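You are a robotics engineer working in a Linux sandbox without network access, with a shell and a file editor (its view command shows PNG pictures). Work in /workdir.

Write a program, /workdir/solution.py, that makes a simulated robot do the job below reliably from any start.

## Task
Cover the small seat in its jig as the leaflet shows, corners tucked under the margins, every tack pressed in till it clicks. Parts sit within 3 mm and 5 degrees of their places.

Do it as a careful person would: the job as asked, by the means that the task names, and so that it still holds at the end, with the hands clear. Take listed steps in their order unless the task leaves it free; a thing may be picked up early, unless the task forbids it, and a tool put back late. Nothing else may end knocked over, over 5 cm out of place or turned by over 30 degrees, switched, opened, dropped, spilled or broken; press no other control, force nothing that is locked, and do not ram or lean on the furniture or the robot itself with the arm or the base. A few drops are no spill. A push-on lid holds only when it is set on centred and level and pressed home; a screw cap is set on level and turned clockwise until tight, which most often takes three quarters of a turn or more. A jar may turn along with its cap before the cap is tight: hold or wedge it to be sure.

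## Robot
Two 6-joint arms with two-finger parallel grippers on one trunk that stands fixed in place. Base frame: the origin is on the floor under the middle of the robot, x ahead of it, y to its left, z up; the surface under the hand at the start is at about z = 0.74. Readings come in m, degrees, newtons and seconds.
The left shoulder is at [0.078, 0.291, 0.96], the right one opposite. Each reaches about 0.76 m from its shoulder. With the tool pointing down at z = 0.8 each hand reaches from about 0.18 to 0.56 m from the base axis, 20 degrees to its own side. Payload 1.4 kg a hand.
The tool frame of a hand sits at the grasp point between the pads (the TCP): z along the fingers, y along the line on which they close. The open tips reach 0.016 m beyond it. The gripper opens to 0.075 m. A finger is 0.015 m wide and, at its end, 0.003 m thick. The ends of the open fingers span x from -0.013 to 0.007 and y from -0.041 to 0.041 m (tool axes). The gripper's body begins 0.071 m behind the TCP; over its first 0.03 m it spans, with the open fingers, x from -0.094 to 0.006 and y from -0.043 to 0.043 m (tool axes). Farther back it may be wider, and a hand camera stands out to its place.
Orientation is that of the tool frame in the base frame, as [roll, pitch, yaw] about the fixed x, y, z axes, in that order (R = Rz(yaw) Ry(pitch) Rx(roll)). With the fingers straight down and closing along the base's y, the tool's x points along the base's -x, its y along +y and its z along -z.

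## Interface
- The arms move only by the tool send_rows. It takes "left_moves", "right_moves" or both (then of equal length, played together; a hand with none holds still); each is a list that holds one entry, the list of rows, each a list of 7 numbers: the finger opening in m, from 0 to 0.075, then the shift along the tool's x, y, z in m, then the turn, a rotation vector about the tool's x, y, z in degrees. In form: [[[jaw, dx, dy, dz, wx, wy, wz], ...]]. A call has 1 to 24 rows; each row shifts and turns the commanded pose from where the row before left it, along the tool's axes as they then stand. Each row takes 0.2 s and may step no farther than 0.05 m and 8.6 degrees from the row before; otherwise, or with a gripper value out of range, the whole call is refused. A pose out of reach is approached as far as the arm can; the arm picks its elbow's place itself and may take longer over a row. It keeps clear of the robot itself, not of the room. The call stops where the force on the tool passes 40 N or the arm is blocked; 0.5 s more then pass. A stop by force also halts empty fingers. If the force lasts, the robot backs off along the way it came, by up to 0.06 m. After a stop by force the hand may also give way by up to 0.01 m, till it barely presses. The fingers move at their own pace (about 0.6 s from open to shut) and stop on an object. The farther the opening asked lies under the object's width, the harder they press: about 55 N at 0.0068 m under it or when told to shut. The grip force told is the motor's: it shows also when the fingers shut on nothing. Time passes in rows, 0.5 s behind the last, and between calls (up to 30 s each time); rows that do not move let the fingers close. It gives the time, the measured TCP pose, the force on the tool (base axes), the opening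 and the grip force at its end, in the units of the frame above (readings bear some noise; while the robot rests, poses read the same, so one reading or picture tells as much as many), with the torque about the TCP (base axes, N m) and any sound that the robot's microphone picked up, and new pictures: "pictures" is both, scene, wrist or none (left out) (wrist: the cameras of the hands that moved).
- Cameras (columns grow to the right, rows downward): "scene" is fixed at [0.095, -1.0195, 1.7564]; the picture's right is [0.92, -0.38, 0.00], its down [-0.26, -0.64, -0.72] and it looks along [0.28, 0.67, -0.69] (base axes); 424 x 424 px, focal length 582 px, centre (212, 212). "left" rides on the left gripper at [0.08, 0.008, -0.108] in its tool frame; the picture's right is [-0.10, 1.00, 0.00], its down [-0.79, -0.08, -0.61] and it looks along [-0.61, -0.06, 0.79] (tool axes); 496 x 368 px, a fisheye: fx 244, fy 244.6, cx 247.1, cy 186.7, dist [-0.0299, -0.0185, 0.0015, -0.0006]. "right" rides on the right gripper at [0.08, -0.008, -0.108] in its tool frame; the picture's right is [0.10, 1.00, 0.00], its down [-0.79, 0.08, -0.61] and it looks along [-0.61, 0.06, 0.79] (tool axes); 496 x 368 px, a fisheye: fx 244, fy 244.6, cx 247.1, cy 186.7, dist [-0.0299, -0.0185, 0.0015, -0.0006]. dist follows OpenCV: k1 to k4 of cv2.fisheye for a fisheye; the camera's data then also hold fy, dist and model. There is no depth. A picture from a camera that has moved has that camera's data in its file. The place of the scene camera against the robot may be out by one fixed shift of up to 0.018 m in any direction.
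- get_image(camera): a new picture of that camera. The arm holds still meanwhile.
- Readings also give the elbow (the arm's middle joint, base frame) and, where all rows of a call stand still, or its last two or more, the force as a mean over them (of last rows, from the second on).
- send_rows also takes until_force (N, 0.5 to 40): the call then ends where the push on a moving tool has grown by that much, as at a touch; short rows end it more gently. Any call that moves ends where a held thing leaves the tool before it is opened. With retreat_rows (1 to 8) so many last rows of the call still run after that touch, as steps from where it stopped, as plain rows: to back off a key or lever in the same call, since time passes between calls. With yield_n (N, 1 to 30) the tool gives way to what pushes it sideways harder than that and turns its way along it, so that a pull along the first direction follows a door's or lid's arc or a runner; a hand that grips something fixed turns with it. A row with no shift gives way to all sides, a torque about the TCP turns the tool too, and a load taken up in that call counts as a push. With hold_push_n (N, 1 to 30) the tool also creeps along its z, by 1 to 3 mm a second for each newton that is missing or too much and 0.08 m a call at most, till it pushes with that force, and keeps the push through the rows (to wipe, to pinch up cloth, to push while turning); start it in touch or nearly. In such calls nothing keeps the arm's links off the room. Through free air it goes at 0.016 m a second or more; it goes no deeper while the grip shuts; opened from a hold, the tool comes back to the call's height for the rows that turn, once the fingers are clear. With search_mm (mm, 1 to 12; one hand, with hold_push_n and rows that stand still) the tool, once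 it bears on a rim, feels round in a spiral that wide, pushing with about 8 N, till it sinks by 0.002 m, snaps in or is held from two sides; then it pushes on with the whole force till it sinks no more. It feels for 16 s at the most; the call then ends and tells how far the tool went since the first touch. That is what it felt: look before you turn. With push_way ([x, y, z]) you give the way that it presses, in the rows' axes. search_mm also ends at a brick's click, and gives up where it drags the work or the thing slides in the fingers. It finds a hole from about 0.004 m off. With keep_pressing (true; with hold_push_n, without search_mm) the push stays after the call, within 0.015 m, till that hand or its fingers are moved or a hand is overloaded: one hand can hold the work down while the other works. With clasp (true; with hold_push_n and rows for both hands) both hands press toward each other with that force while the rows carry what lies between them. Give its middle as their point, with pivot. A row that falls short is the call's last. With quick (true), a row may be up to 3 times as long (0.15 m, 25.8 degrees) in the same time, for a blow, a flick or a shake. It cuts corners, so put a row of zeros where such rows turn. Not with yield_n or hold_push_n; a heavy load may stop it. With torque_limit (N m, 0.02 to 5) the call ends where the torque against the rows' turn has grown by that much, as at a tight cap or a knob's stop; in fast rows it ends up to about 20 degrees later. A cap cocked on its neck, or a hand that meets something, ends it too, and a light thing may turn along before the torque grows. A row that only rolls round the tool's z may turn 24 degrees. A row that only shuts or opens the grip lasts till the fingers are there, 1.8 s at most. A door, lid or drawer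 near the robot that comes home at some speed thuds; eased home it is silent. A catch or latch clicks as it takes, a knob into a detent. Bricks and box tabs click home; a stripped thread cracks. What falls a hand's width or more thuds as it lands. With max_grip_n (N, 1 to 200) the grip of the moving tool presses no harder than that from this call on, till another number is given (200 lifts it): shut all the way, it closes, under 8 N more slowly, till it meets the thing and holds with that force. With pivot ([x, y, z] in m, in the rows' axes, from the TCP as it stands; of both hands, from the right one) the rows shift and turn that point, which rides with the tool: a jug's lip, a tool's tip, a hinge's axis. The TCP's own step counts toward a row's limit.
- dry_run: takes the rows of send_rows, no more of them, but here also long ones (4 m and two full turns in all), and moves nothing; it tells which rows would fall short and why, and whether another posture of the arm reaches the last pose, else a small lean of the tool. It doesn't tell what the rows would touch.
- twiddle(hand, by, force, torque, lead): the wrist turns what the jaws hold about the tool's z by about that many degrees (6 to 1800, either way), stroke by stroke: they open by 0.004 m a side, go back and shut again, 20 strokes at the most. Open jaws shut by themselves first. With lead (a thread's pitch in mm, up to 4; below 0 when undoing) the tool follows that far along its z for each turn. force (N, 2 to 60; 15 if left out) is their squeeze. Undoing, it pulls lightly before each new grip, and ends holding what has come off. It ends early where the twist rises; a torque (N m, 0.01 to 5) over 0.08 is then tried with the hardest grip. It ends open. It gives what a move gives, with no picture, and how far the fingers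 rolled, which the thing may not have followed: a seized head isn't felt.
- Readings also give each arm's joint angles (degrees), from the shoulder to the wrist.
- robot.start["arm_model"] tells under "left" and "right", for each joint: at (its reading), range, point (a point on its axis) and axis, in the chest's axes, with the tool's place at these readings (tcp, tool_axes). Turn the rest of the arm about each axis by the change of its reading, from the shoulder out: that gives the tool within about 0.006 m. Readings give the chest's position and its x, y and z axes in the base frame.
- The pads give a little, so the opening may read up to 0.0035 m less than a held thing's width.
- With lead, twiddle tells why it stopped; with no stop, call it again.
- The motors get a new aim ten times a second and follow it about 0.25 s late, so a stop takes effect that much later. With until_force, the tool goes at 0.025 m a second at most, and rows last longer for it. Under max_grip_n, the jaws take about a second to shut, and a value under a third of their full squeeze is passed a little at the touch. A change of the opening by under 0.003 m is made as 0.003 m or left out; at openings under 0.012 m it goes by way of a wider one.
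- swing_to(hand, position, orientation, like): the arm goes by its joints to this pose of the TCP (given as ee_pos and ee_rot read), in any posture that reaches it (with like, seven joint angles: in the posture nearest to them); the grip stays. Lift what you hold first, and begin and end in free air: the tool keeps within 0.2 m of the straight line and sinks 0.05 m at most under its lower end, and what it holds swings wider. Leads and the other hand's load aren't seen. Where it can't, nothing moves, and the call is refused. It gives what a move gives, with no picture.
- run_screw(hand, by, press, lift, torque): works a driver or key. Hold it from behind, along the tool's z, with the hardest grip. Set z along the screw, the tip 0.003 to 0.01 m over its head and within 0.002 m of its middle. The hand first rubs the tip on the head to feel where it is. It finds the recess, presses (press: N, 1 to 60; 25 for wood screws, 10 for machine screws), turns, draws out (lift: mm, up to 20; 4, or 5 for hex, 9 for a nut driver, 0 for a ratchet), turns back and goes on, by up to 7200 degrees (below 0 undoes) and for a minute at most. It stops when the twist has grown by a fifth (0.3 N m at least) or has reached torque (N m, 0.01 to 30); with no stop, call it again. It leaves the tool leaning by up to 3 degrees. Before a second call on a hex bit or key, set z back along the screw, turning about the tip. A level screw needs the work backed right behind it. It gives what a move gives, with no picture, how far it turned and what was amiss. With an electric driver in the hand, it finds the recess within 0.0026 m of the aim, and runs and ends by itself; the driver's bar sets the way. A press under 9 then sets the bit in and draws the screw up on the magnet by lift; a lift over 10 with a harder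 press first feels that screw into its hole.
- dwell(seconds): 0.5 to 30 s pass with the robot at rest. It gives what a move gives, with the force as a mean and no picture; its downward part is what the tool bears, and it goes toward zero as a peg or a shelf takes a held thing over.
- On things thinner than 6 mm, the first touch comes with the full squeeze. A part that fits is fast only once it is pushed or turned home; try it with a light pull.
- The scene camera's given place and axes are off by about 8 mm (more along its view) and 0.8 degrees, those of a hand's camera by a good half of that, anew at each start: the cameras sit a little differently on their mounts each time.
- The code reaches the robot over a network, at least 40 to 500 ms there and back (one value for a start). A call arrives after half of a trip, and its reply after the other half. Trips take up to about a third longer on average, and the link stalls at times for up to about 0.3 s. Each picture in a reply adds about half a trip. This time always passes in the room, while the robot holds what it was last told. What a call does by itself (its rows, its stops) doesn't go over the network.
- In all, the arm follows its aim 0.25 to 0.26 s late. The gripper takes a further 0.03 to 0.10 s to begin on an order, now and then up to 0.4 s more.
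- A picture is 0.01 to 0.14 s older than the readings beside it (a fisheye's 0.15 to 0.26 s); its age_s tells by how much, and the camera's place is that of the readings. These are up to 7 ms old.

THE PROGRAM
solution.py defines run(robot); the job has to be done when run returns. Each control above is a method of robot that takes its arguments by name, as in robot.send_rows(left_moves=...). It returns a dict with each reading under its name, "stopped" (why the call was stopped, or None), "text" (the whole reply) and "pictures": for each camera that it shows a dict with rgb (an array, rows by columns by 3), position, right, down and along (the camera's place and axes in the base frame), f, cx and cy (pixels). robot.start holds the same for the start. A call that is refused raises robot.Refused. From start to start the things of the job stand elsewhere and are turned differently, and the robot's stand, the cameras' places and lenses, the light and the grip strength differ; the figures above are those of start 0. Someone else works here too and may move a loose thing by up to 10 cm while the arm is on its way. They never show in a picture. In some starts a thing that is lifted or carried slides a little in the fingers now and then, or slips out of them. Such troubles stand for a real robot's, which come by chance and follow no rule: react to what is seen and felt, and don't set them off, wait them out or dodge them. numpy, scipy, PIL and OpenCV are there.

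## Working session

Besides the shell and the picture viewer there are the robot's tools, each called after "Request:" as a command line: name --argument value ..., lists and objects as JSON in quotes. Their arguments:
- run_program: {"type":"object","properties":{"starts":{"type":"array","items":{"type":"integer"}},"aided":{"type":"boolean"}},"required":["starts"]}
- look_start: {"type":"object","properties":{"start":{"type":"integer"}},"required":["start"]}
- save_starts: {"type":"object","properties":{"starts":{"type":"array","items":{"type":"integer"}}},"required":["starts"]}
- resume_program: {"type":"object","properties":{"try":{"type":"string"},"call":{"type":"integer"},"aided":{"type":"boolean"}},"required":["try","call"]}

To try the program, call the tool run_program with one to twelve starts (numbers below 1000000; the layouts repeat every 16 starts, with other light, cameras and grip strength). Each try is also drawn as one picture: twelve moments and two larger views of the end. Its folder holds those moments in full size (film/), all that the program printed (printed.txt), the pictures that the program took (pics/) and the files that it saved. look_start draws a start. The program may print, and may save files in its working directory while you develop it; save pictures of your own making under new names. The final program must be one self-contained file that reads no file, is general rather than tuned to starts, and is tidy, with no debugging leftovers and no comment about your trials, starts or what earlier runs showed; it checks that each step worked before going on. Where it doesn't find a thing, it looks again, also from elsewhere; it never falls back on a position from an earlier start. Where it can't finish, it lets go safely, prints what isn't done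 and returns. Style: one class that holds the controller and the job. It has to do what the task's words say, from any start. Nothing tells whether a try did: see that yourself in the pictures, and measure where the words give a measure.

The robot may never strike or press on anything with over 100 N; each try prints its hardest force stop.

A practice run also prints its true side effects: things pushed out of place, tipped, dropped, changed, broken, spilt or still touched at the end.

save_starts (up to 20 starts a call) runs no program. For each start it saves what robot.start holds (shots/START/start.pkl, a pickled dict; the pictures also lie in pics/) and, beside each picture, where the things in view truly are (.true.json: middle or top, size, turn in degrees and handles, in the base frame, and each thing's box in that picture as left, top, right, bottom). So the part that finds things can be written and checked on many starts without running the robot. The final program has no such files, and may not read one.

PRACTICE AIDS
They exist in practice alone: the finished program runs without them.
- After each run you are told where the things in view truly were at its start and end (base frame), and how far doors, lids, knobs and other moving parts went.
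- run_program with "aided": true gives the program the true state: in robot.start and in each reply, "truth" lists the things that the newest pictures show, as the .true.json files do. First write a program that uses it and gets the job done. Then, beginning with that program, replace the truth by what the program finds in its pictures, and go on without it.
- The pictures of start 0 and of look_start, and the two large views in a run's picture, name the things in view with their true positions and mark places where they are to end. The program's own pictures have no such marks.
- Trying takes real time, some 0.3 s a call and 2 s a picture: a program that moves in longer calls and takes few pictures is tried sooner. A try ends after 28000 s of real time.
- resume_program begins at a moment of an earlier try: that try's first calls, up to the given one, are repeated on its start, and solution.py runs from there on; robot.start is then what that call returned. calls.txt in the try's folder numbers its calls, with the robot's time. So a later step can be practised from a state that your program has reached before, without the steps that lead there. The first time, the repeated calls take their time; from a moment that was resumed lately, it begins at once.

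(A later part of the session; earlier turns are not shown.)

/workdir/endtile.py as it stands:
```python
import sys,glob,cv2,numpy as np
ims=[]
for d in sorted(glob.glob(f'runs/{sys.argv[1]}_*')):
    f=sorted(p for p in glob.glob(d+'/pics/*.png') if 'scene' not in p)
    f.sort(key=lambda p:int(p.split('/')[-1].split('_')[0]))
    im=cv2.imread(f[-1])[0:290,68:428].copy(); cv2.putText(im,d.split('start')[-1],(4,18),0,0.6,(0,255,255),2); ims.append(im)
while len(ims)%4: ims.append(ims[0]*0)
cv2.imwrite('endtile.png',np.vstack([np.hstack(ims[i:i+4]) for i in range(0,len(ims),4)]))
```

View /workdir/endtile.png

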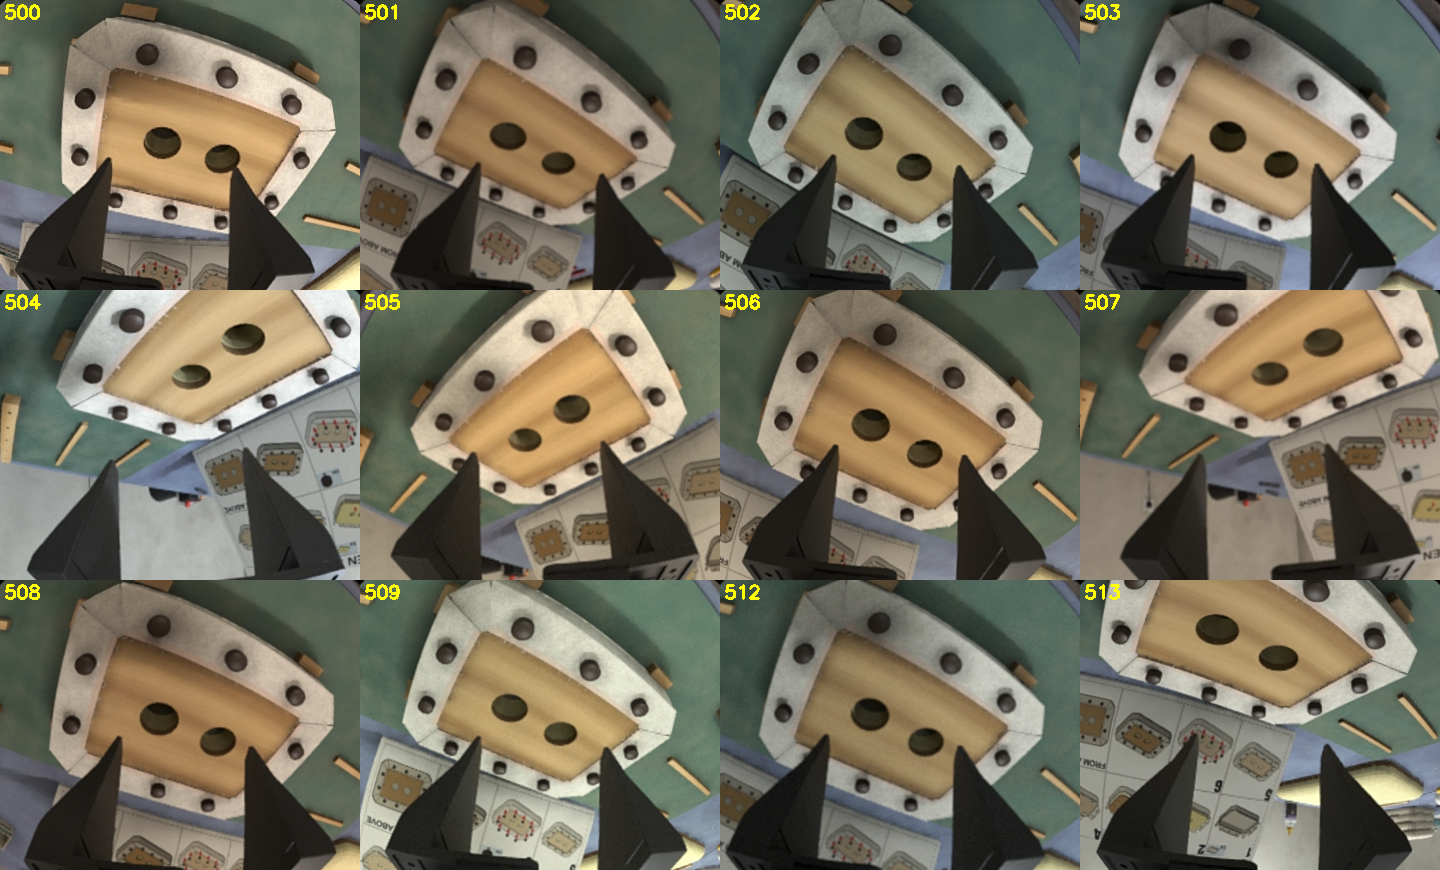

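Request:
run_program --starts '[510,511,514,515,516,519,528,529,525,526,530,531]'

```text
start 510: the program ran to its end; ended at 1494 s after 618 calls; force stops 3, the hardest at 40 N; side effects: none; picture: runs/082_start510/film.png
truly, at the start (base frame, m): firm foam slab middle [0.485, 0.325, 0.775], turned -90.0 degrees; drilled seat ply middle [0.485, -0.285, 0.765], turned -90.0 degrees; press tack middle [0.235, 0.408, 0.748], turned -126.0 degrees; press tack middle [0.301, 0.188, 0.76], turned 25.0 degrees; press tack middle [0.258, 0.161, 0.76], turned -115.0 degrees; press tack middle [0.272, 0.244, 0.76], turned 56.0 degrees; press tack middle [0.294, 0.362, 0.76], turned 170.0 degrees; press tack middle [0.232, -0.104, 0.748], turned 86.0 degrees; press tack middle [0.233, -0.006, 0.748], turned -110.0 degrees; press tack middle [0.282, -0.12, 0.76], turned -53.0 degrees; press tack middle [0.27, -0.271, 0.76], turned 78.0 degrees; press tack middle [0.349, -0.168, 0.76], turned 81.0 degrees; front linen margin middle [0.354, 0.02, 0.812], turned to -35.1 degrees (shut -60.0, open 93.0); front right linen corner middle [0.368, -0.097, 0.811], turned to -35.1 degrees (shut -60.0, open 93.0); front left linen corner middle [0.368, 0.137, 0.811], turned to -35.1 degrees (shut -60.0, open 93.0); right linen margin middle [0.46, -0.111, 0.812], turned to -35.1 degrees (shut -60.0, open 93.0)
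truly, at the end (base frame, m): firm foam slab middle [0.461, 0.021, 0.771], turned -89.0 degrees; drilled seat ply middle [0.46, 0.02, 0.79], turned -90.0 degrees; press tack middle [0.384, 0.02, 0.798], turned -175.0 degrees; press tack middle [0.536, 0.081, 0.798], turned 166.0 degrees; press tack middle [0.489, 0.121, 0.798], turned 149.0 degrees; press tack middle [0.429, 0.121, 0.798], turned 164.0 degrees; press tack middle [0.384, 0.08, 0.798], turned 136.0 degrees; press tack middle [0.536, -0.039, 0.798], turned -122.0 degrees; press tack middle [0.491, -0.081, 0.798], turned -122.0 degrees; press tack middle [0.431, -0.081, 0.798], turned -129.0 degrees; press tack middle [0.384, -0.04, 0.798], turned -122.0 degrees
truly, parts that move: front linen margin turns from -60 (shut) to 93 (open) degrees: -35.1 at the start, -35.5 to 92.2 on the way, 91.2 at the end; front right linen corner turns from -60 (shut) to 93 (open) degrees: -35.1 at the start, -35.4 to 92 on the way, 90.7 at the end; front left linen corner turns from -60 (shut) to 93 (open) degrees: -35.1 at the start, -35.4 to 90.8 on the way, 90.7 at the end; right linen margin turns from -60 (shut) to 93 (open) degrees: -35.1 at the start, -35.4 to 92.5 on the way, 91.2 at the end; left linen margin turns from -60 (shut) to 93 (open) degrees: -35.1 at the start, -35.5 to 91.3 on the way, 90.9 at the end; back left linen corner turns from -60 (shut) to 93 (open) degrees: -35.1 at the start, -35.3 to 92 on the way, 90.4 at the end; back right linen corner turns from -60 (shut) to 93 (open) degrees: -35.1 at the start, -35.3 to 91.9 on the way, 90.7 at the end; back linen margin turns from -60 (shut) to 93 (open) degrees: -35.1 at the start, -35.3 to 92.5 on the way, 91.2 at the end
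The seat is covered, and all ten tacks have clicked.

start 511: the program ran to its end; ended at 1915 s after 695 calls; force stops 2, the hardest at 40 N; side effects: none; picture: runs/082_start511/film.png
truly, at the start (base frame, m): firm foam slab middle [0.535, 0.225, 0.775], turned -90.0 degrees; drilled seat ply middle [0.535, -0.385, 0.765], turned -90.0 degrees; press tack middle [0.343, -0.112, 0.76], turned 83.0 degrees; press tack middle [0.288, 0.076, 0.748], turned -69.0 degrees; press tack middle [0.311, -0.003, 0.76], turned 161.0 degrees; press tack middle [0.406, 0.181, 0.76], turned -155.0 degrees; press tack middle [0.404, 0.386, 0.748], turned -68.0 degrees; press tack middle [0.337, -0.235, 0.76], turned 92.0 degrees; press tack middle [0.348, -0.071, 0.76], turned -105.0 degrees; press tack middle [0.379, -0.201, 0.76], turned -35.0 degrees; press tack middle [0.415, -0.371, 0.76], turned -19.0 degrees; press tack middle [0.303, -0.387, 0.76], turned -45.0 degrees; front linen margin middle [0.403, -0.08, 0.812], turned to -35.1 degrees (shut -60.0, open 93.0); front left linen corner middle [0.418, 0.037, 0.811], turned to -35.1 degrees (shut -60.0, open 93.0); front right linen corner middle [0.418, -0.197, 0.811], turned to -35.1 degrees (shut -60.0, open 93.0); left linen margin middle [0.51, 0.051, 0.812], turned to -35.1 degrees (shut -60.0, open 93.0)
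truly, at the end (base frame, m): firm foam slab middle [0.51, -0.08, 0.771], turned -90.0 degrees; drilled seat ply middle [0.51, -0.081, 0.79], turned -90.0 degrees; press tack middle [0.586, -0.141, 0.798], turned -134.0 degrees; press tack middle [0.54, 0.02, 0.798], turned 140.0 degrees; press tack middle [0.586, -0.021, 0.798], turned -177.0 degrees; press tack middle [0.48, 0.02, 0.798], turned 106.0 degrees; press tack middle [0.434, -0.021, 0.798], turned 131.0 degrees; press tack middle [0.48, -0.182, 0.798], turned -136.0 degrees; press tack middle [0.54, -0.182, 0.798], turned -140.0 degrees; press tack middle [0.434, -0.081, 0.798], turned -178.0 degrees; press tack middle [0.586, -0.081, 0.798], turned -132.0 degrees; press tack middle [0.434, -0.141, 0.798], turned -166.0 degrees; yellow air stapler magazine slide middle [0.365, 0.818, 0.762], slid to 0.0 (shut 0.0, open 0.11); yellow air stapler hose coupler middle [0.256, 0.882, 0.762], turned -82.0 degrees; front right linen corner middle [0.439, -0.178, 0.796], turned to 90.7 degrees (shut -60.0, open 93.0)
truly, parts that move: front linen margin turns from -60 (shut) to 93 (open) degrees: -35.1 at the start, -36.6 to 92.4 on the way, 91.2 at the end; front left linen corner turns from -60 (shut) to 93 (open) degrees: -35.1 at the start, -36.6 to 90.8 on the way, 90.7 at the end; front right linen corner turns from -60 (shut) to 93 (open) degrees: -35.1 at the start, -36.1 to 90.9 on the way, 90.7 at the end; left linen margin turns from -60 (shut) to 93 (open) degrees: -35.1 at the start, -60 to 91.3 on the way, 91.2 at the end; back left linen corner turns from -60 (shut) to 93 (open) degrees: -35.1 at the start, -46.6 to 91.7 on the way, 90.7 at the end; yellow air stapler magazine slide slides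 from 0 (shut) to 110 (open) mm: 0 at the start, 0 to 0 on the way, 0 at the end; yellow air stapler trigger turns from 0 (shut) to 14 (open) degrees: -0 at the start, -0 to -0 on the way, -0 at the end; right linen margin turns from -60 (shut) to 93 (open) degrees: -35.1 at the start, -37.1 to 91.3 on the way, 91.2 at the end
the ply has left the fingers; looking again
the right hand doesn't get to its place; trying again
The seat is covered, and all ten tacks have clicked.

start 514: the program ran to its end; ended at 1708 s after 673 calls; force stops 2, the hardest at 40 N; side effects: none; picture: runs/082_start514/film.png
truly, at the start (base frame, m): firm foam slab middle [0.535, 0.275, 0.775], turned -90.0 degrees; drilled seat ply middle [0.535, -0.335, 0.765], turned -90.0 degrees; press tack middle [0.29, 0.115, 0.75], turned -173.0 degrees; press tack middle [0.354, 0.441, 0.748], turned 165.0 degrees; press tack middle [0.312, 0.213, 0.76], turned -88.0 degrees; press tack middle [0.284, 0.028, 0.748], turned -50.0 degrees; press tack middle [0.366, 0.23, 0.766], turned -10.0 degrees; press tack middle [0.351, -0.142, 0.76], turned -3.0 degrees; press tack middle [0.343, -0.504, 0.748], turned 4.0 degrees; press tack middle [0.331, -0.398, 0.76], turned 135.0 degrees; press tack middle [0.332, -0.245, 0.76], turned -3.0 degrees; press tack middle [0.357, -0.206, 0.76], turned -167.0 degrees; front linen margin middle [0.404, -0.03, 0.812], turned to -35.1 degrees (shut -60.0, open 93.0); front left linen corner middle [0.418, 0.087, 0.811], turned to -35.1 degrees (shut -60.0, open 93.0); front right linen corner middle [0.418, -0.147, 0.811], turned to -35.1 degrees (shut -60.0, open 93.0); left linen margin middle [0.51, 0.101, 0.812], turned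 to -35.1 degrees (shut -60.0, open 93.0)
truly, at the end (base frame, m): firm foam slab middle [0.508, -0.03, 0.771], turned -89.0 degrees; drilled seat ply middle [0.508, -0.03, 0.79], turned -90.0 degrees; press tack middle [0.584, 0.031, 0.798], turned 161.0 degrees; press tack middle [0.584, -0.029, 0.798], turned 177.0 degrees; press tack middle [0.478, 0.071, 0.798], turned 128.0 degrees; press tack middle [0.538, 0.071, 0.798], turned 163.0 degrees; press tack middle [0.432, 0.03, 0.798], turned -27.0 degrees; press tack middle [0.539, -0.131, 0.798], turned -115.0 degrees; press tack middle [0.432, -0.03, 0.798], turned -169.0 degrees; press tack middle [0.432, -0.09, 0.798], turned -124.0 degrees; press tack middle [0.479, -0.131, 0.798], turned -132.0 degrees; press tack middle [0.584, -0.089, 0.798], turned 173.0 degrees; yellow air stapler magazine slide middle [0.365, 0.868, 0.762], slid to 0.0 (shut 0.0, open 0.11)
truly, parts that move: front linen margin turns from -60 (shut) to 93 (open) degrees: -35.1 at the start, -35.9 to 92.5 on the way, 91.1 at the end; front left linen corner turns from -60 (shut) to 93 (open) degrees: -35.1 at the start, -35.6 to 91.3 on the way, 90.6 at the end; front right linen corner turns from -60 (shut) to 93 (open) degrees: -35.1 at the start, -35.9 to 91.2 on the way, 90.7 at the end; left linen margin turns from -60 (shut) to 93 (open) degrees: -35.1 at the start, -35.6 to 92.4 on the way, 91.1 at the end; back left linen corner turns from -60 (shut) to 93 (open) degrees: -35.1 at the start, -35.2 to 93 on the way, 90.7 at the end; yellow air stapler magazine slide slides from 0 (shut) to 110 (open) mm: 0 at the start, 0 to 0 on the way, 0 at the end; right linen margin turns from -60 (shut) to 93 (open) degrees: -35.1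 at the start, -36.4 to 91.3 on the way, 91.2 at the end; back right linen corner turns from -60 (shut) to 93 (open) degrees: -35.1 at the start, -35.1 to 91 on the way, 90.7 at the end
the foam has left the fingers; looking again
a tack isn't where it was; going on
The seat is covered, and all ten tacks have clicked.

start 515: the program ran to its end; ended at 1737 s after 649 calls; force stops 0; side effects: none; picture: runs/082_start515/film.png
truly, at the start (base frame, m): firm foam slab middle [0.535, 0.175, 0.775], turned -90.0 degrees; drilled seat ply middle [0.535, -0.435, 0.765], turned -90.0 degrees; press tack middle [0.33, -0.166, 0.76], turned 52.0 degrees; press tack middle [0.374, -0.131, 0.76], turned -82.0 degrees; press tack middle [0.285, 0.162, 0.748], turned -13.0 degrees; press tack middle [0.285, 0.109, 0.748], turned -24.0 degrees; press tack middle [0.355, 0.33, 0.751], turned 99.0 degrees; press tack middle [0.367, -0.309, 0.76], turned -89.0 degrees; press tack middle [0.279, -0.404, 0.751], turned -179.0 degrees; press tack middle [0.366, -0.599, 0.748], turned -126.0 degrees; press tack middle [0.382, -0.561, 0.76], turned -53.0 degrees; press tack middle [0.324, -0.459, 0.76], turned -16.0 degrees; front right linen corner middle [0.418, -0.247, 0.811], turned to -35.1 degrees (shut -60.0, open 93.0); front linen margin middle [0.403, -0.13, 0.812], turned to -35.1 degrees (shut -60.0, open 93.0); front left linen corner middle [0.418, -0.013, 0.811], turned to -35.1 degrees (shut -60.0, open 93.0); right linen margin middle [0.51, -0.261, 0.812], turned to -35.1 degrees (shut -60.0, open 93.0)
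truly, at the end (base frame, m): firm foam slab middle [0.51, -0.13, 0.771], turned -89.0 degrees; drilled seat ply middle [0.509, -0.13, 0.79], turned -89.0 degrees; press tack middle [0.586, -0.189, 0.798], turned -140.0 degrees; press tack middle [0.54, -0.231, 0.797], turned -179.0 degrees; press tack middle [0.478, -0.029, 0.798], turned 115.0 degrees; press tack middle [0.538, -0.029, 0.798], turned 155.0 degrees; press tack middle [0.433, -0.071, 0.798], turned 93.0 degrees; press tack middle [0.48, -0.231, 0.798], turned 158.0 degrees; press tack middle [0.585, -0.129, 0.798], turned -80.0 degrees; press tack middle [0.433, -0.131, 0.798], turned -147.0 degrees; press tack middle [0.585, -0.069, 0.798], turned 162.0 degrees; press tack middle [0.434, -0.191, 0.798], turned -154.0 degrees; yellow air stapler magazine slide middle [0.365, 0.768, 0.762], slid to 0.0 (shut 0.0, open 0.11); yellow air stapler hose coupler middle [0.256, 0.832, 0.762], turned -82.0 degrees; front right linen corner middle [0.438, -0.227, 0.796], turned to 90.7 degrees (shut -60.0, open 93.0); yellow air stapler middle [0.383, 0.831, 0.762], turned -82.0 degrees
truly, parts that move: front right linen corner turns from -60 (shut) to 93 (open) degrees: -35.1 at the start, -35.4 to 93 on the way, 90.7 at the end; front linen margin turns from -60 (shut) to 93 (open) degrees: -35.1 at the start, -39.2 to 92 on the way, 90.6 at the end; front left linen corner turns from -60 (shut) to 93 (open) degrees: -35.1 at the start, -35.4 to 91.7 on the way, 91.6 at the end; right linen margin turns from -60 (shut) to 93 (open) degrees: -35.1 at the start, -36.6 to 91.6 on the way, 91.2 at the end; back right linen corner turns from -60 (shut) to 93 (open) degrees: -35.1 at the start, -35.4 to 92.7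 on the way, 90.7 at the end; yellow air stapler magazine slide slides from 0 (shut) to 110 (open) mm: 0 at the start, 0 to 0 on the way, 0 at the end; left linen margin turns from -60 (shut) to 93 (open) degrees: -35.1 at the start, -35.5 to 92.2 on the way, 90.7 at the end; back left linen corner turns from -60 (shut) to 93 (open) degrees: -35.1 at the start, -35.4 to 91.7 on the way, 91.6 at the end
a tack isn't where it was; going on
The seat is covered, and all ten tacks have clicked.

start 516: the program ran to its end; ended at 1619 s after 644 calls; force stops 0; side effects: none; picture: runs/082_start516/film.png
truly, at the start (base frame, m): firm foam slab middle [0.535, 0.125, 0.775], turned -90.0 degrees; drilled seat ply middle [0.535, -0.485, 0.765], turned -90.0 degrees; press tack middle [0.32, -0.176, 0.76], turned -106.0 degrees; press tack middle [0.399, 0.132, 0.76], turned -9.0 degrees; press tack middle [0.289, 0.084, 0.75], turned -172.0 degrees; press tack middle [0.408, 0.06, 0.76], turned 91.0 degrees; press tack middle [0.325, 0.142, 0.76], turned 0.0 degrees; press tack middle [0.306, -0.581, 0.76], turned -5.0 degrees; press tack middle [0.398, -0.58, 0.76], turned 86.0 degrees; press tack middle [0.288, -0.302, 0.748], turned -103.0 degrees; press tack middle [0.285, -0.495, 0.751], turned 137.0 degrees; press tack middle [0.369, -0.322, 0.76], turned -56.0 degrees; front left linen corner middle [0.418, -0.063, 0.811], turned to -35.1 degrees (shut -60.0, open 93.0); front right linen corner middle [0.418, -0.297, 0.811], turned to -35.1 degrees (shut -60.0, open 93.0); left linen margin middle [0.51, -0.049, 0.812], turned to -35.1 degrees (shut -60.0, open 93.0); right linen margin middle [0.51, -0.311, 0.812], turned to -35.1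 degrees (shut -60.0, open 93.0)
truly, at the end (base frame, m): firm foam slab middle [0.511, -0.18, 0.771], turned -90.0 degrees; drilled seat ply middle [0.51, -0.181, 0.79], turned -90.0 degrees; press tack middle [0.54, -0.282, 0.797], turned 154.0 degrees; press tack middle [0.434, -0.121, 0.798], turned 108.0 degrees; press tack middle [0.48, -0.08, 0.798], turned 146.0 degrees; press tack middle [0.54, -0.08, 0.798], turned 166.0 degrees; press tack middle [0.434, -0.181, 0.798], turned 108.0 degrees; press tack middle [0.586, -0.121, 0.798], turned 173.0 degrees; press tack middle [0.434, -0.241, 0.798], turned -146.0 degrees; press tack middle [0.586, -0.241, 0.798], turned -166.0 degrees; press tack middle [0.586, -0.181, 0.798], turned -124.0 degrees; press tack middle [0.48, -0.282, 0.798], turned 154.0 degrees; front right linen corner middle [0.438, -0.277, 0.796], turned to 90.7 degrees (shut -60.0, open 93.0); right linen margin middle [0.511, -0.285, 0.798], turned to 91.2 degrees (shut -60.0, open 93.0); front linen margin middle [0.431, -0.18, 0.798], turned to 91.1 degrees (shut -60.0, open 93.0)
truly, parts that move: front left linen corner turns from -60 (shut) to 93 (open) degrees: -35.1 at the start, -35.3 to 91.7 on the way, 90.7 at the end; front right linen corner turns from -60 (shut) to 93 (open) degrees: -35.1 at the start, -35.9 to 92.8 on the way, 90.7 at the end; left linen margin turns from -60 (shut) to 93 (open) degrees: -35.1 at the start, -35.5 to 92.2 on the way, 91.2 at the end; right linen margin turns from -60 (shut) to 93 (open) degrees: -35.1 at the start, -35.7 to 91.5 on the way, 91.2 at the end; yellow air stapler magazine slide slides from 0 (shut) to 110 (open) mm: 0 at the start, 0 to 0 on the way, 0 at the end; yellow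 air stapler trigger turns from 0 (shut) to 14 (open) degrees: -0 at the start, -0 to -0 on the way, -0 at the end; front linen margin turns from -60 (shut) to 93 (open) degrees: -35.1 at the start, -41.5 to 91.5 on the way, 91.1 at the end; back left linen corner turns from -60 (shut) to 93 (open) degrees: -35.1 at the start, -35.5 to 92.1 on the way, 90.7 at the end
The seat is covered, and all ten tacks have clicked.

start 519: the program ran to its end; ended at 1758 s after 708 calls; force stops 1, the hardest at 40 N; side effects: none; picture: runs/082_start519/film.png
truly, at the start (base frame, m): firm foam slab middle [0.485, 0.225, 0.775], turned -90.0 degrees; drilled seat ply middle [0.485, -0.385, 0.765], turned -90.0 degrees; press tack middle [0.356, 0.146, 0.76], turned -36.0 degrees; press tack middle [0.265, 0.057, 0.76], turned 25.0 degrees; press tack middle [0.266, 0.225, 0.76], turned 48.0 degrees; press tack middle [0.273, 0.17, 0.76], turned 120.0 degrees; press tack middle [0.34, 0.339, 0.76], turned 131.0 degrees; press tack middle [0.344, -0.267, 0.76], turned 158.0 degrees; press tack middle [0.242, -0.425, 0.748], turned 121.0 degrees; press tack middle [0.306, -0.059, 0.76], turned -79.0 degrees; press tack middle [0.271, -0.177, 0.76], turned -7.0 degrees; press tack middle [0.343, -0.358, 0.76], turned -152.0 degrees; front linen margin middle [0.353, -0.08, 0.812], turned to -35.1 degrees (shut -60.0, open 93.0); front left linen corner middle [0.368, 0.037, 0.811], turned to -35.1 degrees (shut -60.0, open 93.0); front right linen corner middle [0.368, -0.197, 0.811], turned to -35.1 degrees (shut -60.0, open 93.0); left linen margin middle [0.46, 0.051, 0.812], turned to -35.1 degrees (shut -60.0, open 93.0)
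truly, at the end (base frame, m): firm foam slab middle [0.46, -0.08, 0.771], turned -90.0 degrees; drilled seat ply middle [0.459, -0.081, 0.79], turned -90.0 degrees; press tack middle [0.535, -0.021, 0.798], turned -60.0 degrees; press tack middle [0.489, 0.02, 0.798], turned 175.0 degrees; press tack middle [0.535, -0.081, 0.798], turned -176.0 degrees; press tack middle [0.429, 0.02, 0.798], turned 173.0 degrees; press tack middle [0.383, -0.021, 0.798], turned 164.0 degrees; press tack middle [0.535, -0.141, 0.798], turned -153.0 degrees; press tack middle [0.383, -0.081, 0.798], turned 159.0 degrees; press tack middle [0.383, -0.141, 0.798], turned -110.0 degrees; press tack middle [0.489, -0.182, 0.798], turned -174.0 degrees; press tack middle [0.429, -0.182, 0.798], turned -172.0 degrees; front right linen corner middle [0.388, -0.178, 0.796], turned to 90.5 degrees (shut -60.0, open 93.0); right linen margin middle [0.46, -0.185, 0.798], turned to 90.8 degrees (shut -60.0, open 93.0); yellow air stapler middle [0.333, 0.881, 0.762], turned -82.0 degrees
truly, parts that move: front linen margin turns from -60 (shut) to 93 (open) degrees: -35.1 at the start, -35.9 to 91.3 on the way, 90.8 at the end; front left linen corner turns from -60 (shut) to 93 (open) degrees: -35.1 at the start, -35.6 to 91.1 on the way, 90.7 at the end; front right linen corner turns from -60 (shut) to 93 (open) degrees: -35.1 at the start, -35.6 to 93 on the way, 90.5 at the end; left linen margin turns from -60 (shut) to 93 (open) degrees: -35.1 at the start, -60 to 91.6 on the way, 91.2 at the end; back left linen corner turns from -60 (shut) to 93 (open) degrees: -35.1 at the start, -52.9 to 91.9 on the way, 90.7 at the end; yellow air stapler magazine slide slides from 0 (shut)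 to 110 (open) mm: 0 at the start, 0 to 0 on the way, 0 at the end; right linen margin turns from -60 (shut) to 93 (open) degrees: -35.1 at the start, -35.5 to 92.3 on the way, 90.8 at the end; yellow air stapler trigger turns from 0 (shut) to 14 (open) degrees: -0 at the start, -0 to -0 on the way, -0 at the end
the foam has left the fingers; looking again
the right arm fell short of its place; going on
neither hand can get at a tack; going on
the right arm fell short of its place; going on
The seat is covered, and all ten tacks have clicked.

start 528: the program ran to its end; ended at 1875 s after 742 calls; force stops 3, the hardest at 40 N; side effects: none; picture: runs/082_start528/film.png
truly, at the start (base frame, m): firm foam slab middle [0.535, 0.225, 0.775], turned -90.0 degrees; drilled seat ply middle [0.535, -0.385, 0.765], turned -90.0 degrees; press tack middle [0.369, 0.065, 0.76], turned 102.0 degrees; press tack middle [0.4, 0.233, 0.76], turned 176.0 degrees; press tack middle [0.331, 0.334, 0.76], turned -90.0 degrees; press tack middle [0.453, 0.385, 0.748], turned 67.0 degrees; press tack middle [0.41, 0.268, 0.76], turned 49.0 degrees; press tack middle [0.34, -0.099, 0.76], turned -162.0 degrees; press tack middle [0.287, -0.024, 0.751], turned 170.0 degrees; press tack middle [0.334, -0.478, 0.76], turned 177.0 degrees; press tack middle [0.323, -0.291, 0.76], turned -22.0 degrees; press tack middle [0.315, -0.232, 0.76], turned -87.0 degrees; front linen margin middle [0.404, -0.08, 0.812], turned to -35.1 degrees (shut -60.0, open 93.0); front right linen corner middle [0.418, -0.197, 0.811], turned to -35.1 degrees (shut -60.0, open 93.0); front left linen corner middle [0.418, 0.037, 0.811], turned to -35.1 degrees (shut -60.0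, open 93.0); right linen margin middle [0.51, -0.211, 0.812], turned to -35.1 degrees (shut -60.0, open 93.0)
truly, at the end (base frame, m): firm foam slab middle [0.511, -0.08, 0.771], turned -89.0 degrees; drilled seat ply middle [0.51, -0.081, 0.79], turned -90.0 degrees; press tack middle [0.539, 0.02, 0.798], turned 178.0 degrees; press tack middle [0.586, -0.021, 0.798], turned 121.0 degrees; press tack middle [0.434, -0.021, 0.798], turned 114.0 degrees; press tack middle [0.434, -0.081, 0.798], turned 125.0 degrees; press tack middle [0.479, 0.02, 0.798], turned 173.0 degrees; press tack middle [0.434, -0.141, 0.798], turned 167.0 degrees; press tack middle [0.586, -0.081, 0.798], turned -93.0 degrees; press tack middle [0.48, -0.182, 0.798], turned 170.0 degrees; press tack middle [0.586, -0.141, 0.798], turned -136.0 degrees; press tack middle [0.54, -0.182, 0.798], turned 169.0 degrees; front right linen corner middle [0.439, -0.178, 0.796], turned to 90.7 degrees (shut -60.0, open 93.0)
truly, parts that move: front linen margin turns from -60 (shut) to 93 (open) degrees: -35.1 at the start, -35.5 to 91.8 on the way, 91.2 at the end; front right linen corner turns from -60 (shut) to 93 (open) degrees: -35.1 at the start, -35.3 to 92.9 on the way, 90.7 at the end; front left linen corner turns from -60 (shut) to 93 (open) degrees: -35.1 at the start, -35.5 to 91.1 on the way, 90.7 at the end; right linen margin turns from -60 (shut) to 93 (open) degrees: -35.1 at the start, -35.4 to 91.9 on the way, 91.2 at the end; left linen margin turns from -60 (shut) to 93 (open) degrees: -35.1 at the start, -35.5 to 91.7 on the way, 91.2 at the end; back left linen corner turns from -60 (shut) to 93 (open) degrees: -35.1 at the start, -35.4 to 91.5 on the way, 90.7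 at the end; yellow air stapler magazine slide slides from 0 (shut) to 110 (open) mm: 0 at the start, 0 to 0 on the way, 0 at the end; yellow air stapler trigger turns from 0 (shut) to 14 (open) degrees: -0 at the start, -0 to -0 on the way, -0 at the end
it isn't clear how a tack lies; going on
a tack doesn't go into its eyelet; going on
The seat is covered, and all ten tacks have clicked.

start 529: the program ran to its end; ended at 1588 s after 675 calls; force stops 2, the hardest at 40 N; side effects: none; picture: runs/082_start529/film.png
truly, at the start (base frame, m): firm foam slab middle [0.585, 0.275, 0.775], turned -90.0 degrees; drilled seat ply middle [0.585, -0.335, 0.765], turned -90.0 degrees; press tack middle [0.398, 0.15, 0.76], turned 53.0 degrees; press tack middle [0.336, 0.083, 0.748], turned -107.0 degrees; press tack middle [0.372, 0.002, 0.76], turned 58.0 degrees; press tack middle [0.365, 0.331, 0.76], turned 5.0 degrees; press tack middle [0.419, 0.411, 0.76], turned -2.0 degrees; press tack middle [0.423, -0.077, 0.76], turned -34.0 degrees; press tack middle [0.341, -0.42, 0.748], turned 100.0 degrees; press tack middle [0.376, -0.367, 0.76], turned 12.0 degrees; press tack middle [0.427, -0.175, 0.76], turned -54.0 degrees; press tack middle [0.452, -0.334, 0.76], turned -99.0 degrees; front linen margin middle [0.454, -0.03, 0.812], turned to -35.1 degrees (shut -60.0, open 93.0); front right linen corner middle [0.468, -0.147, 0.811], turned to -35.1 degrees (shut -60.0, open 93.0); front left linen corner middle [0.468, 0.087, 0.811], turned to -35.1 degrees (shut -60.0, open 93.0); right linen margin middle [0.56, -0.161, 0.812], turned to -35.1 degrees (shut -60.0, open 93.0)
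truly, at the end (base frame, m): firm foam slab middle [0.561, -0.03, 0.771], turned -89.0 degrees; drilled seat ply middle [0.559, -0.032, 0.79], turned -89.0 degrees; press tack middle [0.482, 0.027, 0.798], turned -113.0 degrees; press tack middle [0.588, 0.07, 0.798], turned -178.0 degrees; press tack middle [0.591, -0.132, 0.798], turned -154.0 degrees; press tack middle [0.528, 0.069, 0.798], turned 146.0 degrees; press tack middle [0.483, -0.033, 0.798], turned 134.0 degrees; press tack middle [0.636, -0.09, 0.798], turned -169.0 degrees; press tack middle [0.634, 0.029, 0.798], turned -176.0 degrees; press tack middle [0.484, -0.093, 0.798], turned -163.0 degrees; press tack middle [0.531, -0.133, 0.798], turned -169.0 degrees; press tack middle [0.635, -0.031, 0.798], turned -165.0 degrees; yellow air stapler magazine slide middle [0.415, 0.868, 0.762], slid to 0.0 (shut 0.0, open 0.11)
truly, parts that move: front linen margin turns from -60 (shut) to 93 (open) degrees: -35.1 at the start, -37.1 to 92.3 on the way, 91.2 at the end; front right linen corner turns from -60 (shut) to 93 (open) degrees: -35.1 at the start, -36.8 to 90.9 on the way, 90.7 at the end; front left linen corner turns from -60 (shut) to 93 (open) degrees: -35.1 at the start, -36.6 to 90.9 on the way, 90.7 at the end; right linen margin turns from -60 (shut) to 93 (open) degrees: -35.1 at the start, -36.3 to 91.9 on the way, 91.2 at the end; left linen margin turns from -60 (shut) to 93 (open) degrees: -35.1 at the start, -58.2 to 91.3 on the way, 91.2 at the end; back left linen corner turns from -60 (shut) to 93 (open) degrees: -35.1 at the start, -60 to 91.4 on the way, 90.7 at the end; yellow air stapler magazine slide slides from 0 (shut) to 110 (open) mm: 0 at the start, 0 to 0 on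 the way, 0 at the end; back right linen corner turns from -60 (shut) to 93 (open) degrees: -35.1 at the start, -39.3 to 91.4 on the way, 90.7 at the end
the foam has left the fingers; looking again
the fingers don't get hold of a tack; going on
The seat is covered, and all ten tacks have clicked.

start 525: the program ran to its end; ended at 1700 s after 701 calls; force stops 0; side effects: none; picture: runs/082_start525/film.png
truly, at the start (base frame, m): firm foam slab middle [0.585, 0.275, 0.775], turned -90.0 degrees; drilled seat ply middle [0.585, -0.335, 0.765], turned -90.0 degrees; press tack middle [0.409, 0.028, 0.76], turned 159.0 degrees; press tack middle [0.467, 0.282, 0.76], turned 145.0 degrees; press tack middle [0.421, 0.435, 0.748], turned 74.0 degrees; press tack middle [0.358, 0.176, 0.76], turned -89.0 degrees; press tack middle [0.444, 0.226, 0.76], turned 97.0 degrees; press tack middle [0.453, -0.399, 0.76], turned 176.0 degrees; press tack middle [0.385, -0.387, 0.76], turned -63.0 degrees; press tack middle [0.458, -0.35, 0.76], turned 173.0 degrees; press tack middle [0.373, -0.353, 0.76], turned 66.0 degrees; press tack middle [0.368, -0.301, 0.76], turned 77.0 degrees; front left linen corner middle [0.468, 0.087, 0.811], turned to -35.1 degrees (shut -60.0, open 93.0); front linen margin middle [0.454, -0.03, 0.812], turned to -35.1 degrees (shut -60.0, open 93.0); front right linen corner middle [0.468, -0.147, 0.811], turned to -35.1 degrees (shut -60.0, open 93.0); left linen margin middle [0.56, 0.101, 0.812], turned to -35.1 degrees (shut -60.0, open 93.0)
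truly, at the end (base frame, m): firm foam slab middle [0.56, -0.03, 0.771], turned -89.0 degrees; drilled seat ply middle [0.558, -0.031, 0.79], turned -90.0 degrees; press tack middle [0.589, -0.132, 0.798], turned -125.0 degrees; press tack middle [0.482, 0.029, 0.798], turned 175.0 degrees; press tack middle [0.482, -0.031, 0.798], turned 117.0 degrees; press tack middle [0.588, 0.07, 0.798], turned 130.0 degrees; press tack middle [0.528, 0.07, 0.798], turned -165.0 degrees; press tack middle [0.634, 0.029, 0.798], turned -125.0 degrees; press tack middle [0.482, -0.091, 0.798], turned 178.0 degrees; press tack middle [0.529, -0.132, 0.798], turned -118.0 degrees; press tack middle [0.634, -0.031, 0.798], turned -127.0 degrees; press tack middle [0.634, -0.091, 0.798], turned -133.0 degrees; yellow air stapler magazine slide middle [0.415, 0.868, 0.762], slid to 0.0 (shut 0.0, open 0.11)
truly, parts that move: front left linen corner turns from -60 (shut) to 93 (open) degrees: -35.1 at the start, -35.5 to 90.8 on the way, 90.7 at the end; front linen margin turns from -60 (shut) to 93 (open) degrees: -35.1 at the start, -37 to 92.4 on the way, 91.2 at the end; front right linen corner turns from -60 (shut) to 93 (open) degrees: -35.1 at the start, -35.6 to 91 on the way, 90.7 at the end; left linen margin turns from -60 (shut) to 93 (open) degrees: -35.1 at the start, -35.5 to 91.4 on the way, 91.2 at the end; back left linen corner turns from -60 (shut) to 93 (open) degrees: -35.1 at the start, -35.3 to 90.9 on the way, 90.7 at the end; yellow air stapler magazine slide slides from 0 (shut) to 110 (open) mm: 0 at the start, 0 to 0 on the way, 0 at the end; right linen margin turns from -60 (shut) to 93 (open) degrees: -35.1 at the start, -35.5 to 91.5 on the way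, 91.2 at the end; back right linen corner turns from -60 (shut) to 93 (open) degrees: -35.1 at the start, -35.8 to 92.9 on the way, 90.7 at the end
a tack doesn't go into its eyelet; going on
The seat is covered, and all ten tacks have clicked.

start 526: the program ran to its end; ended at 1733 s after 715 calls; force stops 3, the hardest at 40 N; side effects: none; picture: runs/082_start526/film.png
truly, at the start (base frame, m): firm foam slab middle [0.485, 0.325, 0.775], turned -90.0 degrees; drilled seat ply middle [0.485, -0.285, 0.765], turned -90.0 degrees; press tack middle [0.235, 0.408, 0.748], turned -126.0 degrees; press tack middle [0.301, 0.188, 0.76], turned 25.0 degrees; press tack middle [0.258, 0.161, 0.76], turned -115.0 degrees; press tack middle [0.272, 0.244, 0.76], turned 56.0 degrees; press tack middle [0.294, 0.362, 0.76], turned 170.0 degrees; press tack middle [0.232, -0.104, 0.748], turned 86.0 degrees; press tack middle [0.233, -0.006, 0.748], turned -110.0 degrees; press tack middle [0.282, -0.12, 0.76], turned -53.0 degrees; press tack middle [0.27, -0.271, 0.76], turned 78.0 degrees; press tack middle [0.349, -0.168, 0.76], turned 81.0 degrees; front linen margin middle [0.354, 0.02, 0.812], turned to -35.1 degrees (shut -60.0, open 93.0); front left linen corner middle [0.368, 0.137, 0.811], turned to -35.1 degrees (shut -60.0, open 93.0); front right linen corner middle [0.368, -0.097, 0.811], turned to -35.1 degrees (shut -60.0, open 93.0); covering jig middle [0.43, 0.02, 0.753], turned -90.0 degrees
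truly, at the end (base frame, m): firm foam slab middle [0.461, 0.02, 0.771], turned -90.0 degrees; drilled seat ply middle [0.46, 0.021, 0.79], turned -90.0 degrees; press tack middle [0.384, 0.021, 0.798], turned -99.0 degrees; press tack middle [0.536, 0.081, 0.798], turned 167.0 degrees; press tack middle [0.49, 0.122, 0.798], turned 150.0 degrees; press tack middle [0.43, 0.122, 0.798], turned 163.0 degrees; press tack middle [0.384, 0.081, 0.798], turned 137.0 degrees; press tack middle [0.49, -0.08, 0.798], turned -105.0 degrees; press tack middle [0.43, -0.08, 0.798], turned 162.0 degrees; press tack middle [0.536, -0.039, 0.798], turned -141.0 degrees; press tack middle [0.384, -0.039, 0.798], turned -137.0 degrees
truly, parts that move: front linen margin turns from -60 (shut) to 93 (open) degrees: -35.1 at the start, -38.3 to 91.6 on the way, 91.2 at the end; front left linen corner turns from -60 (shut) to 93 (open) degrees: -35.1 at the start, -35.4 to 90.8 on the way, 90.7 at the end; front right linen corner turns from -60 (shut) to 93 (open) degrees: -35.1 at the start, -35.5 to 91.1 on the way, 90.7 at the end; left linen margin turns from -60 (shut) to 93 (open) degrees: -35.1 at the start, -35.5 to 91.6 on the way, 91.2 at the end; back left linen corner turns from -60 (shut) to 93 (open) degrees: -35.1 at the start, -35.3 to 92.1 on the way, 90.7 at the end; right linen margin turns from -60 (shut) to 93 (open) degrees: -35.1 at the start, -35.5 to 91.6 on the way, 91.2 at the end; back right linen corner turns from -60 (shut) to 93 (open) degrees: -35.1 at the start, -35.4 to 91.5 on the way, 90.7 at the end; back linen margin turns from -60 (shut) to 93 (open) degrees: -35.1 at the start, -41.1 to 91.6 on the way, 91.2 at the end
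stopped in row 6 (right hand): the held thing left the tool; going on
stopped in row 6 (right hand): the held thing left the tool; going on
a tack isn't where it was; going on
stopped in row 17 (left hand): the held thing left the tool; going on
The seat is covered, and all ten tacks have clicked.

start 530: the program ran to its end; ended at 1479 s after 614 calls; force stops 0; side effects: none; picture: runs/082_start530/film.png
truly, at the start (base frame, m): firm foam slab middle [0.535, 0.275, 0.775], turned -90.0 degrees; drilled seat ply middle [0.535, -0.335, 0.765], turned -90.0 degrees; press tack middle [0.29, 0.115, 0.75], turned -173.0 degrees; press tack middle [0.354, 0.441, 0.748], turned 166.0 degrees; press tack middle [0.312, 0.213, 0.76], turned -88.0 degrees; press tack middle [0.284, 0.028, 0.748], turned -50.0 degrees; press tack middle [0.365, 0.23, 0.766], turned -10.0 degrees; press tack middle [0.351, -0.142, 0.76], turned -3.0 degrees; press tack middle [0.343, -0.504, 0.748], turned 4.0 degrees; press tack middle [0.331, -0.398, 0.76], turned 135.0 degrees; press tack middle [0.332, -0.245, 0.76], turned -3.0 degrees; press tack middle [0.357, -0.206, 0.76], turned -167.0 degrees; front left linen corner middle [0.418, 0.087, 0.811], turned to -35.1 degrees (shut -60.0, open 93.0); left linen margin middle [0.51, 0.101, 0.812], turned to -35.1 degrees (shut -60.0, open 93.0); front right linen corner middle [0.418, -0.147, 0.811], turned to -35.1 degrees (shut -60.0, open 93.0); front linen margin middle [0.404, -0.03, 0.812], turned to -35.1 degrees (shut -60.0, open 93.0)
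truly, at the end (base frame, m): firm foam slab middle [0.51, -0.03, 0.771], turned -90.0 degrees; drilled seat ply middle [0.51, -0.031, 0.79], turned -90.0 degrees; press tack middle [0.586, 0.03, 0.798], turned 127.0 degrees; press tack middle [0.434, 0.029, 0.798], turned 138.0 degrees; press tack middle [0.48, 0.07, 0.798], turned 123.0 degrees; press tack middle [0.54, 0.07, 0.798], turned 164.0 degrees; press tack middle [0.541, -0.132, 0.798], turned -136.0 degrees; press tack middle [0.434, -0.031, 0.798], turned -100.0 degrees; press tack middle [0.435, -0.091, 0.798], turned -127.0 degrees; press tack middle [0.481, -0.132, 0.798], turned -131.0 degrees; press tack middle [0.587, -0.09, 0.798], turned 177.0 degrees
truly, parts that move: front left linen corner turns from -60 (shut) to 93 (open) degrees: -35.1 at the start, -36.7 to 91 on the way, 90.7 at the end; left linen margin turns from -60 (shut) to 93 (open) degrees: -35.1 at the start, -40 to 91.4 on the way, 91.2 at the end; front right linen corner turns from -60 (shut) to 93 (open) degrees: -35.1 at the start, -35.7 to 90.7 on the way, 90.7 at the end; front linen margin turns from -60 (shut) to 93 (open) degrees: -35.1 at the start, -40 to 92.3 on the way, 91.2 at the end; right linen margin turns from -60 (shut) to 93 (open) degrees: -35.1 at the start, -35.5 to 91.2 on the way, 91.2 at the end; yellow air stapler magazine slide slides from 0 (shut) to 110 (open) mm: 0 at the start, 0 to 0 on the way, 0 at the end; back right linen corner turns from -60 (shut) to 93 (open) degrees: -35.1 at the start, -35.3 to 90.8 on the way, 90.7 at the end; back left linen corner turns from -60 (shut) to 93 (open) degrees: -35.1 at the start, -36.7 to 90.9 on the way, 90.7 at the end
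The seat is covered, and all ten tacks have clicked.

start 531: the program ran to its end; ended at 1618 s after 643 calls; force stops 0; side effects: none; picture: runs/082_start531/film.png
truly, at the start (base frame, m): firm foam slab middle [0.535, 0.175, 0.775], turned -90.0 degrees; drilled seat ply middle [0.535, -0.435, 0.765], turned -90.0 degrees; press tack middle [0.33, -0.166, 0.76], turned 52.0 degrees; press tack middle [0.374, -0.131, 0.76], turned -82.0 degrees; press tack middle [0.285, 0.162, 0.748], turned -13.0 degrees; press tack middle [0.285, 0.109, 0.748], turned -24.0 degrees; press tack middle [0.355, 0.33, 0.751], turned 99.0 degrees; press tack middle [0.367, -0.309, 0.76], turned -89.0 degrees; press tack middle [0.279, -0.404, 0.751], turned -179.0 degrees; press tack middle [0.366, -0.599, 0.748], turned -126.0 degrees; press tack middle [0.382, -0.561, 0.76], turned -53.0 degrees; press tack middle [0.324, -0.459, 0.76], turned -16.0 degrees; front right linen corner middle [0.418, -0.247, 0.811], turned to -35.1 degrees (shut -60.0, open 93.0); front linen margin middle [0.403, -0.13, 0.812], turned to -35.1 degrees (shut -60.0, open 93.0); right linen margin middle [0.51, -0.261, 0.812], turned to -35.1 degrees (shut -60.0, open 93.0); front left linen corner middle [0.418, -0.013, 0.811], turned to -35.1 degrees (shut -60.0, open 93.0)
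truly, at the end (base frame, m): firm foam slab middle [0.509, -0.129, 0.771], turned -90.0 degrees; drilled seat ply middle [0.509, -0.13, 0.79], turned -90.0 degrees; press tack middle [0.585, -0.189, 0.798], turned -160.0 degrees; press tack middle [0.54, -0.231, 0.798], turned 161.0 degrees; press tack middle [0.478, -0.029, 0.798], turned 114.0 degrees; press tack middle [0.538, -0.029, 0.798], turned 115.0 degrees; press tack middle [0.432, -0.071, 0.798], turned 73.0 degrees; press tack middle [0.48, -0.231, 0.798], turned 166.0 degrees; press tack middle [0.585, -0.129, 0.797], turned -46.0 degrees; press tack middle [0.584, -0.069, 0.798], turned -155.0 degrees; press tack middle [0.433, -0.191, 0.798], turned 171.0 degrees; press tack middle [0.433, -0.131, 0.798], turned -165.0 degrees; yellow air stapler magazine slide middle [0.365, 0.768, 0.762], slid to 0.0 (shut 0.0, open 0.11); front right linen corner middle [0.438, -0.227, 0.796], turned to 90.7 degrees (shut -60.0, open 93.0); yellow air stapler middle [0.383, 0.831, 0.762], turned -82.0 degrees; right linen margin middle [0.51, -0.234, 0.798], turned to 91.1 degrees (shut -60.0, open 93.0)
truly, parts that move: front right linen corner turns from -60 (shut) to 93 (open) degrees: -35.1 at the start, -35.4 to 92.3 on the way, 90.7 at the end; front linen margin turns from -60 (shut) to 93 (open) degrees: -35.1 at the start, -35.6 to 93 on the way, 91.2 at the end; right linen margin turns from -60 (shut) to 93 (open) degrees: -35.1 at the start, -35.5 to 92.7 on the way, 91.1 at the end; front left linen corner turns from -60 (shut) to 93 (open) degrees: -35.1 at the start, -35.5 to 91.9 on the way, 90.7 at the end; back right linen corner turns from -60 (shut) to 93 (open) degrees: -35.1 at the start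, -36 to 93 on the way, 90.7 at the end; yellow air stapler magazine slide slides from 0 (shut) to 110 (open) mm: 0 at the start, 0 to 0 on the way, 0 at the end; yellow air stapler trigger turns from 0 (shut) to 14 (open) degrees: -0 at the start, -0 to -0 on the way, -0 at the end; left linen margin turns from -60 (shut) to 93 (open) degrees: -35.1 at the start, -36.3 to 92.5 on the way, 91.2 at the end
stopped in row 10 (right hand): the held thing left the tool; going on
a tack isn't where it was; going on
The seat is covered, and all ten tacks have clicked.
```

```bash
cd /workdir; cmp solution.py final_v8.py && python endtile.py 082
```

```text
(no output)
```

View /workdir/endtile.png

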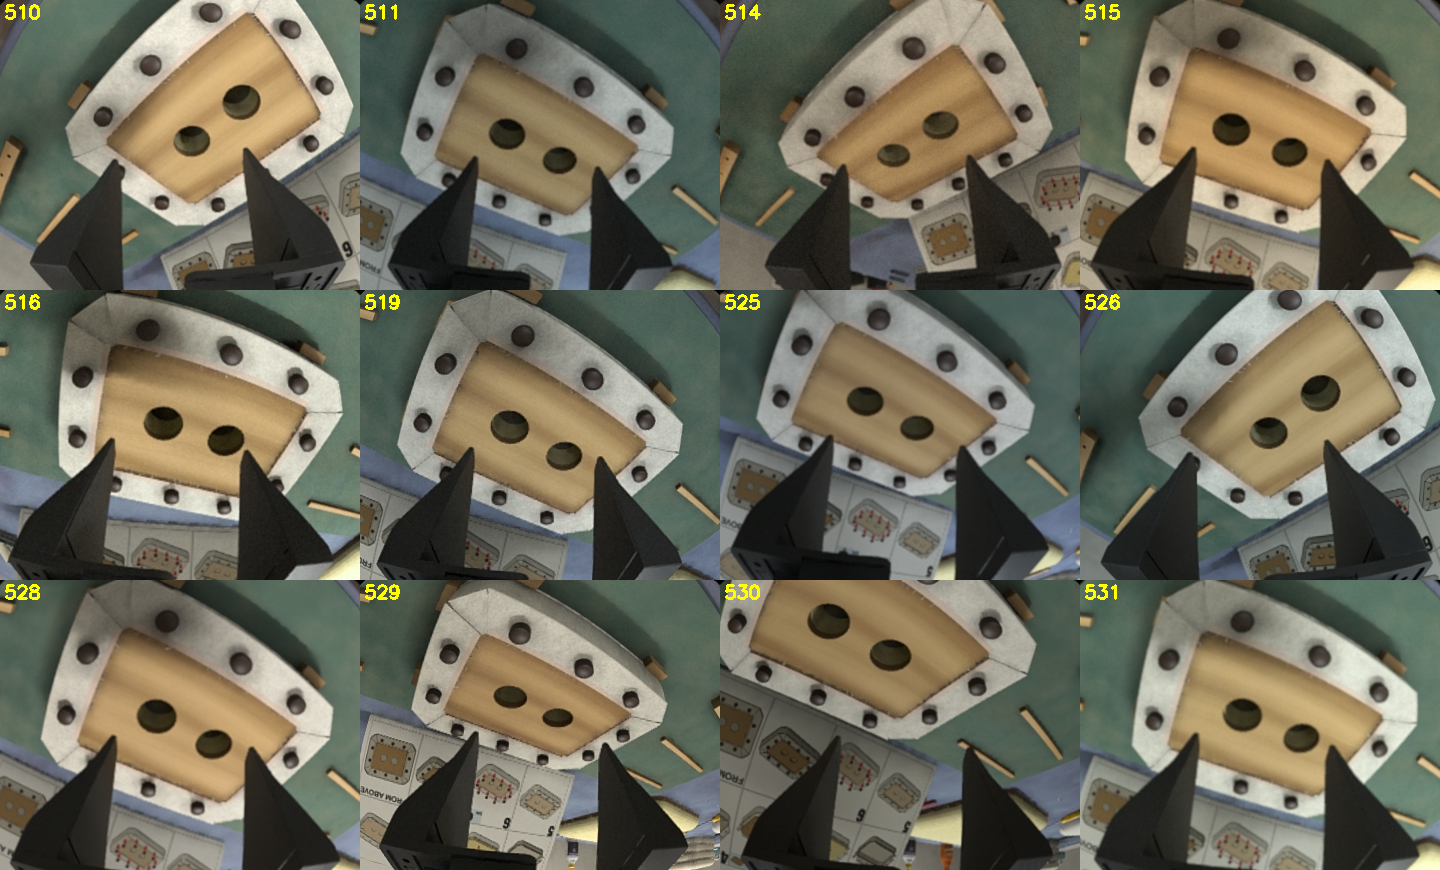

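```bash
cd /workdir && ls runs/082_start510/film | tail -4; python - <<'EOF'
import cv2,glob,numpy as np
ims=[]
for n in (510,526):
    im=cv2.imread(f'/workdir/runs/082_start{n}/film.png'); print(im.shape); h=im.shape[0]
    ims.append(im[int(h*0.55):])
im=np.vstack(ims); s=1400/im.shape[1]; cv2.imwrite('/workdir/v/a.png',cv2.resize(im,None,fx=min(s,1),fy=min(s,1),interpolation=cv2.INTER_AREA))
EOF
```

```text
08_894s.png
09_1053s.png
10_1300s.png
11_1494s.png
(1000, 1280, 3)
(1000, 1280, 3)
```

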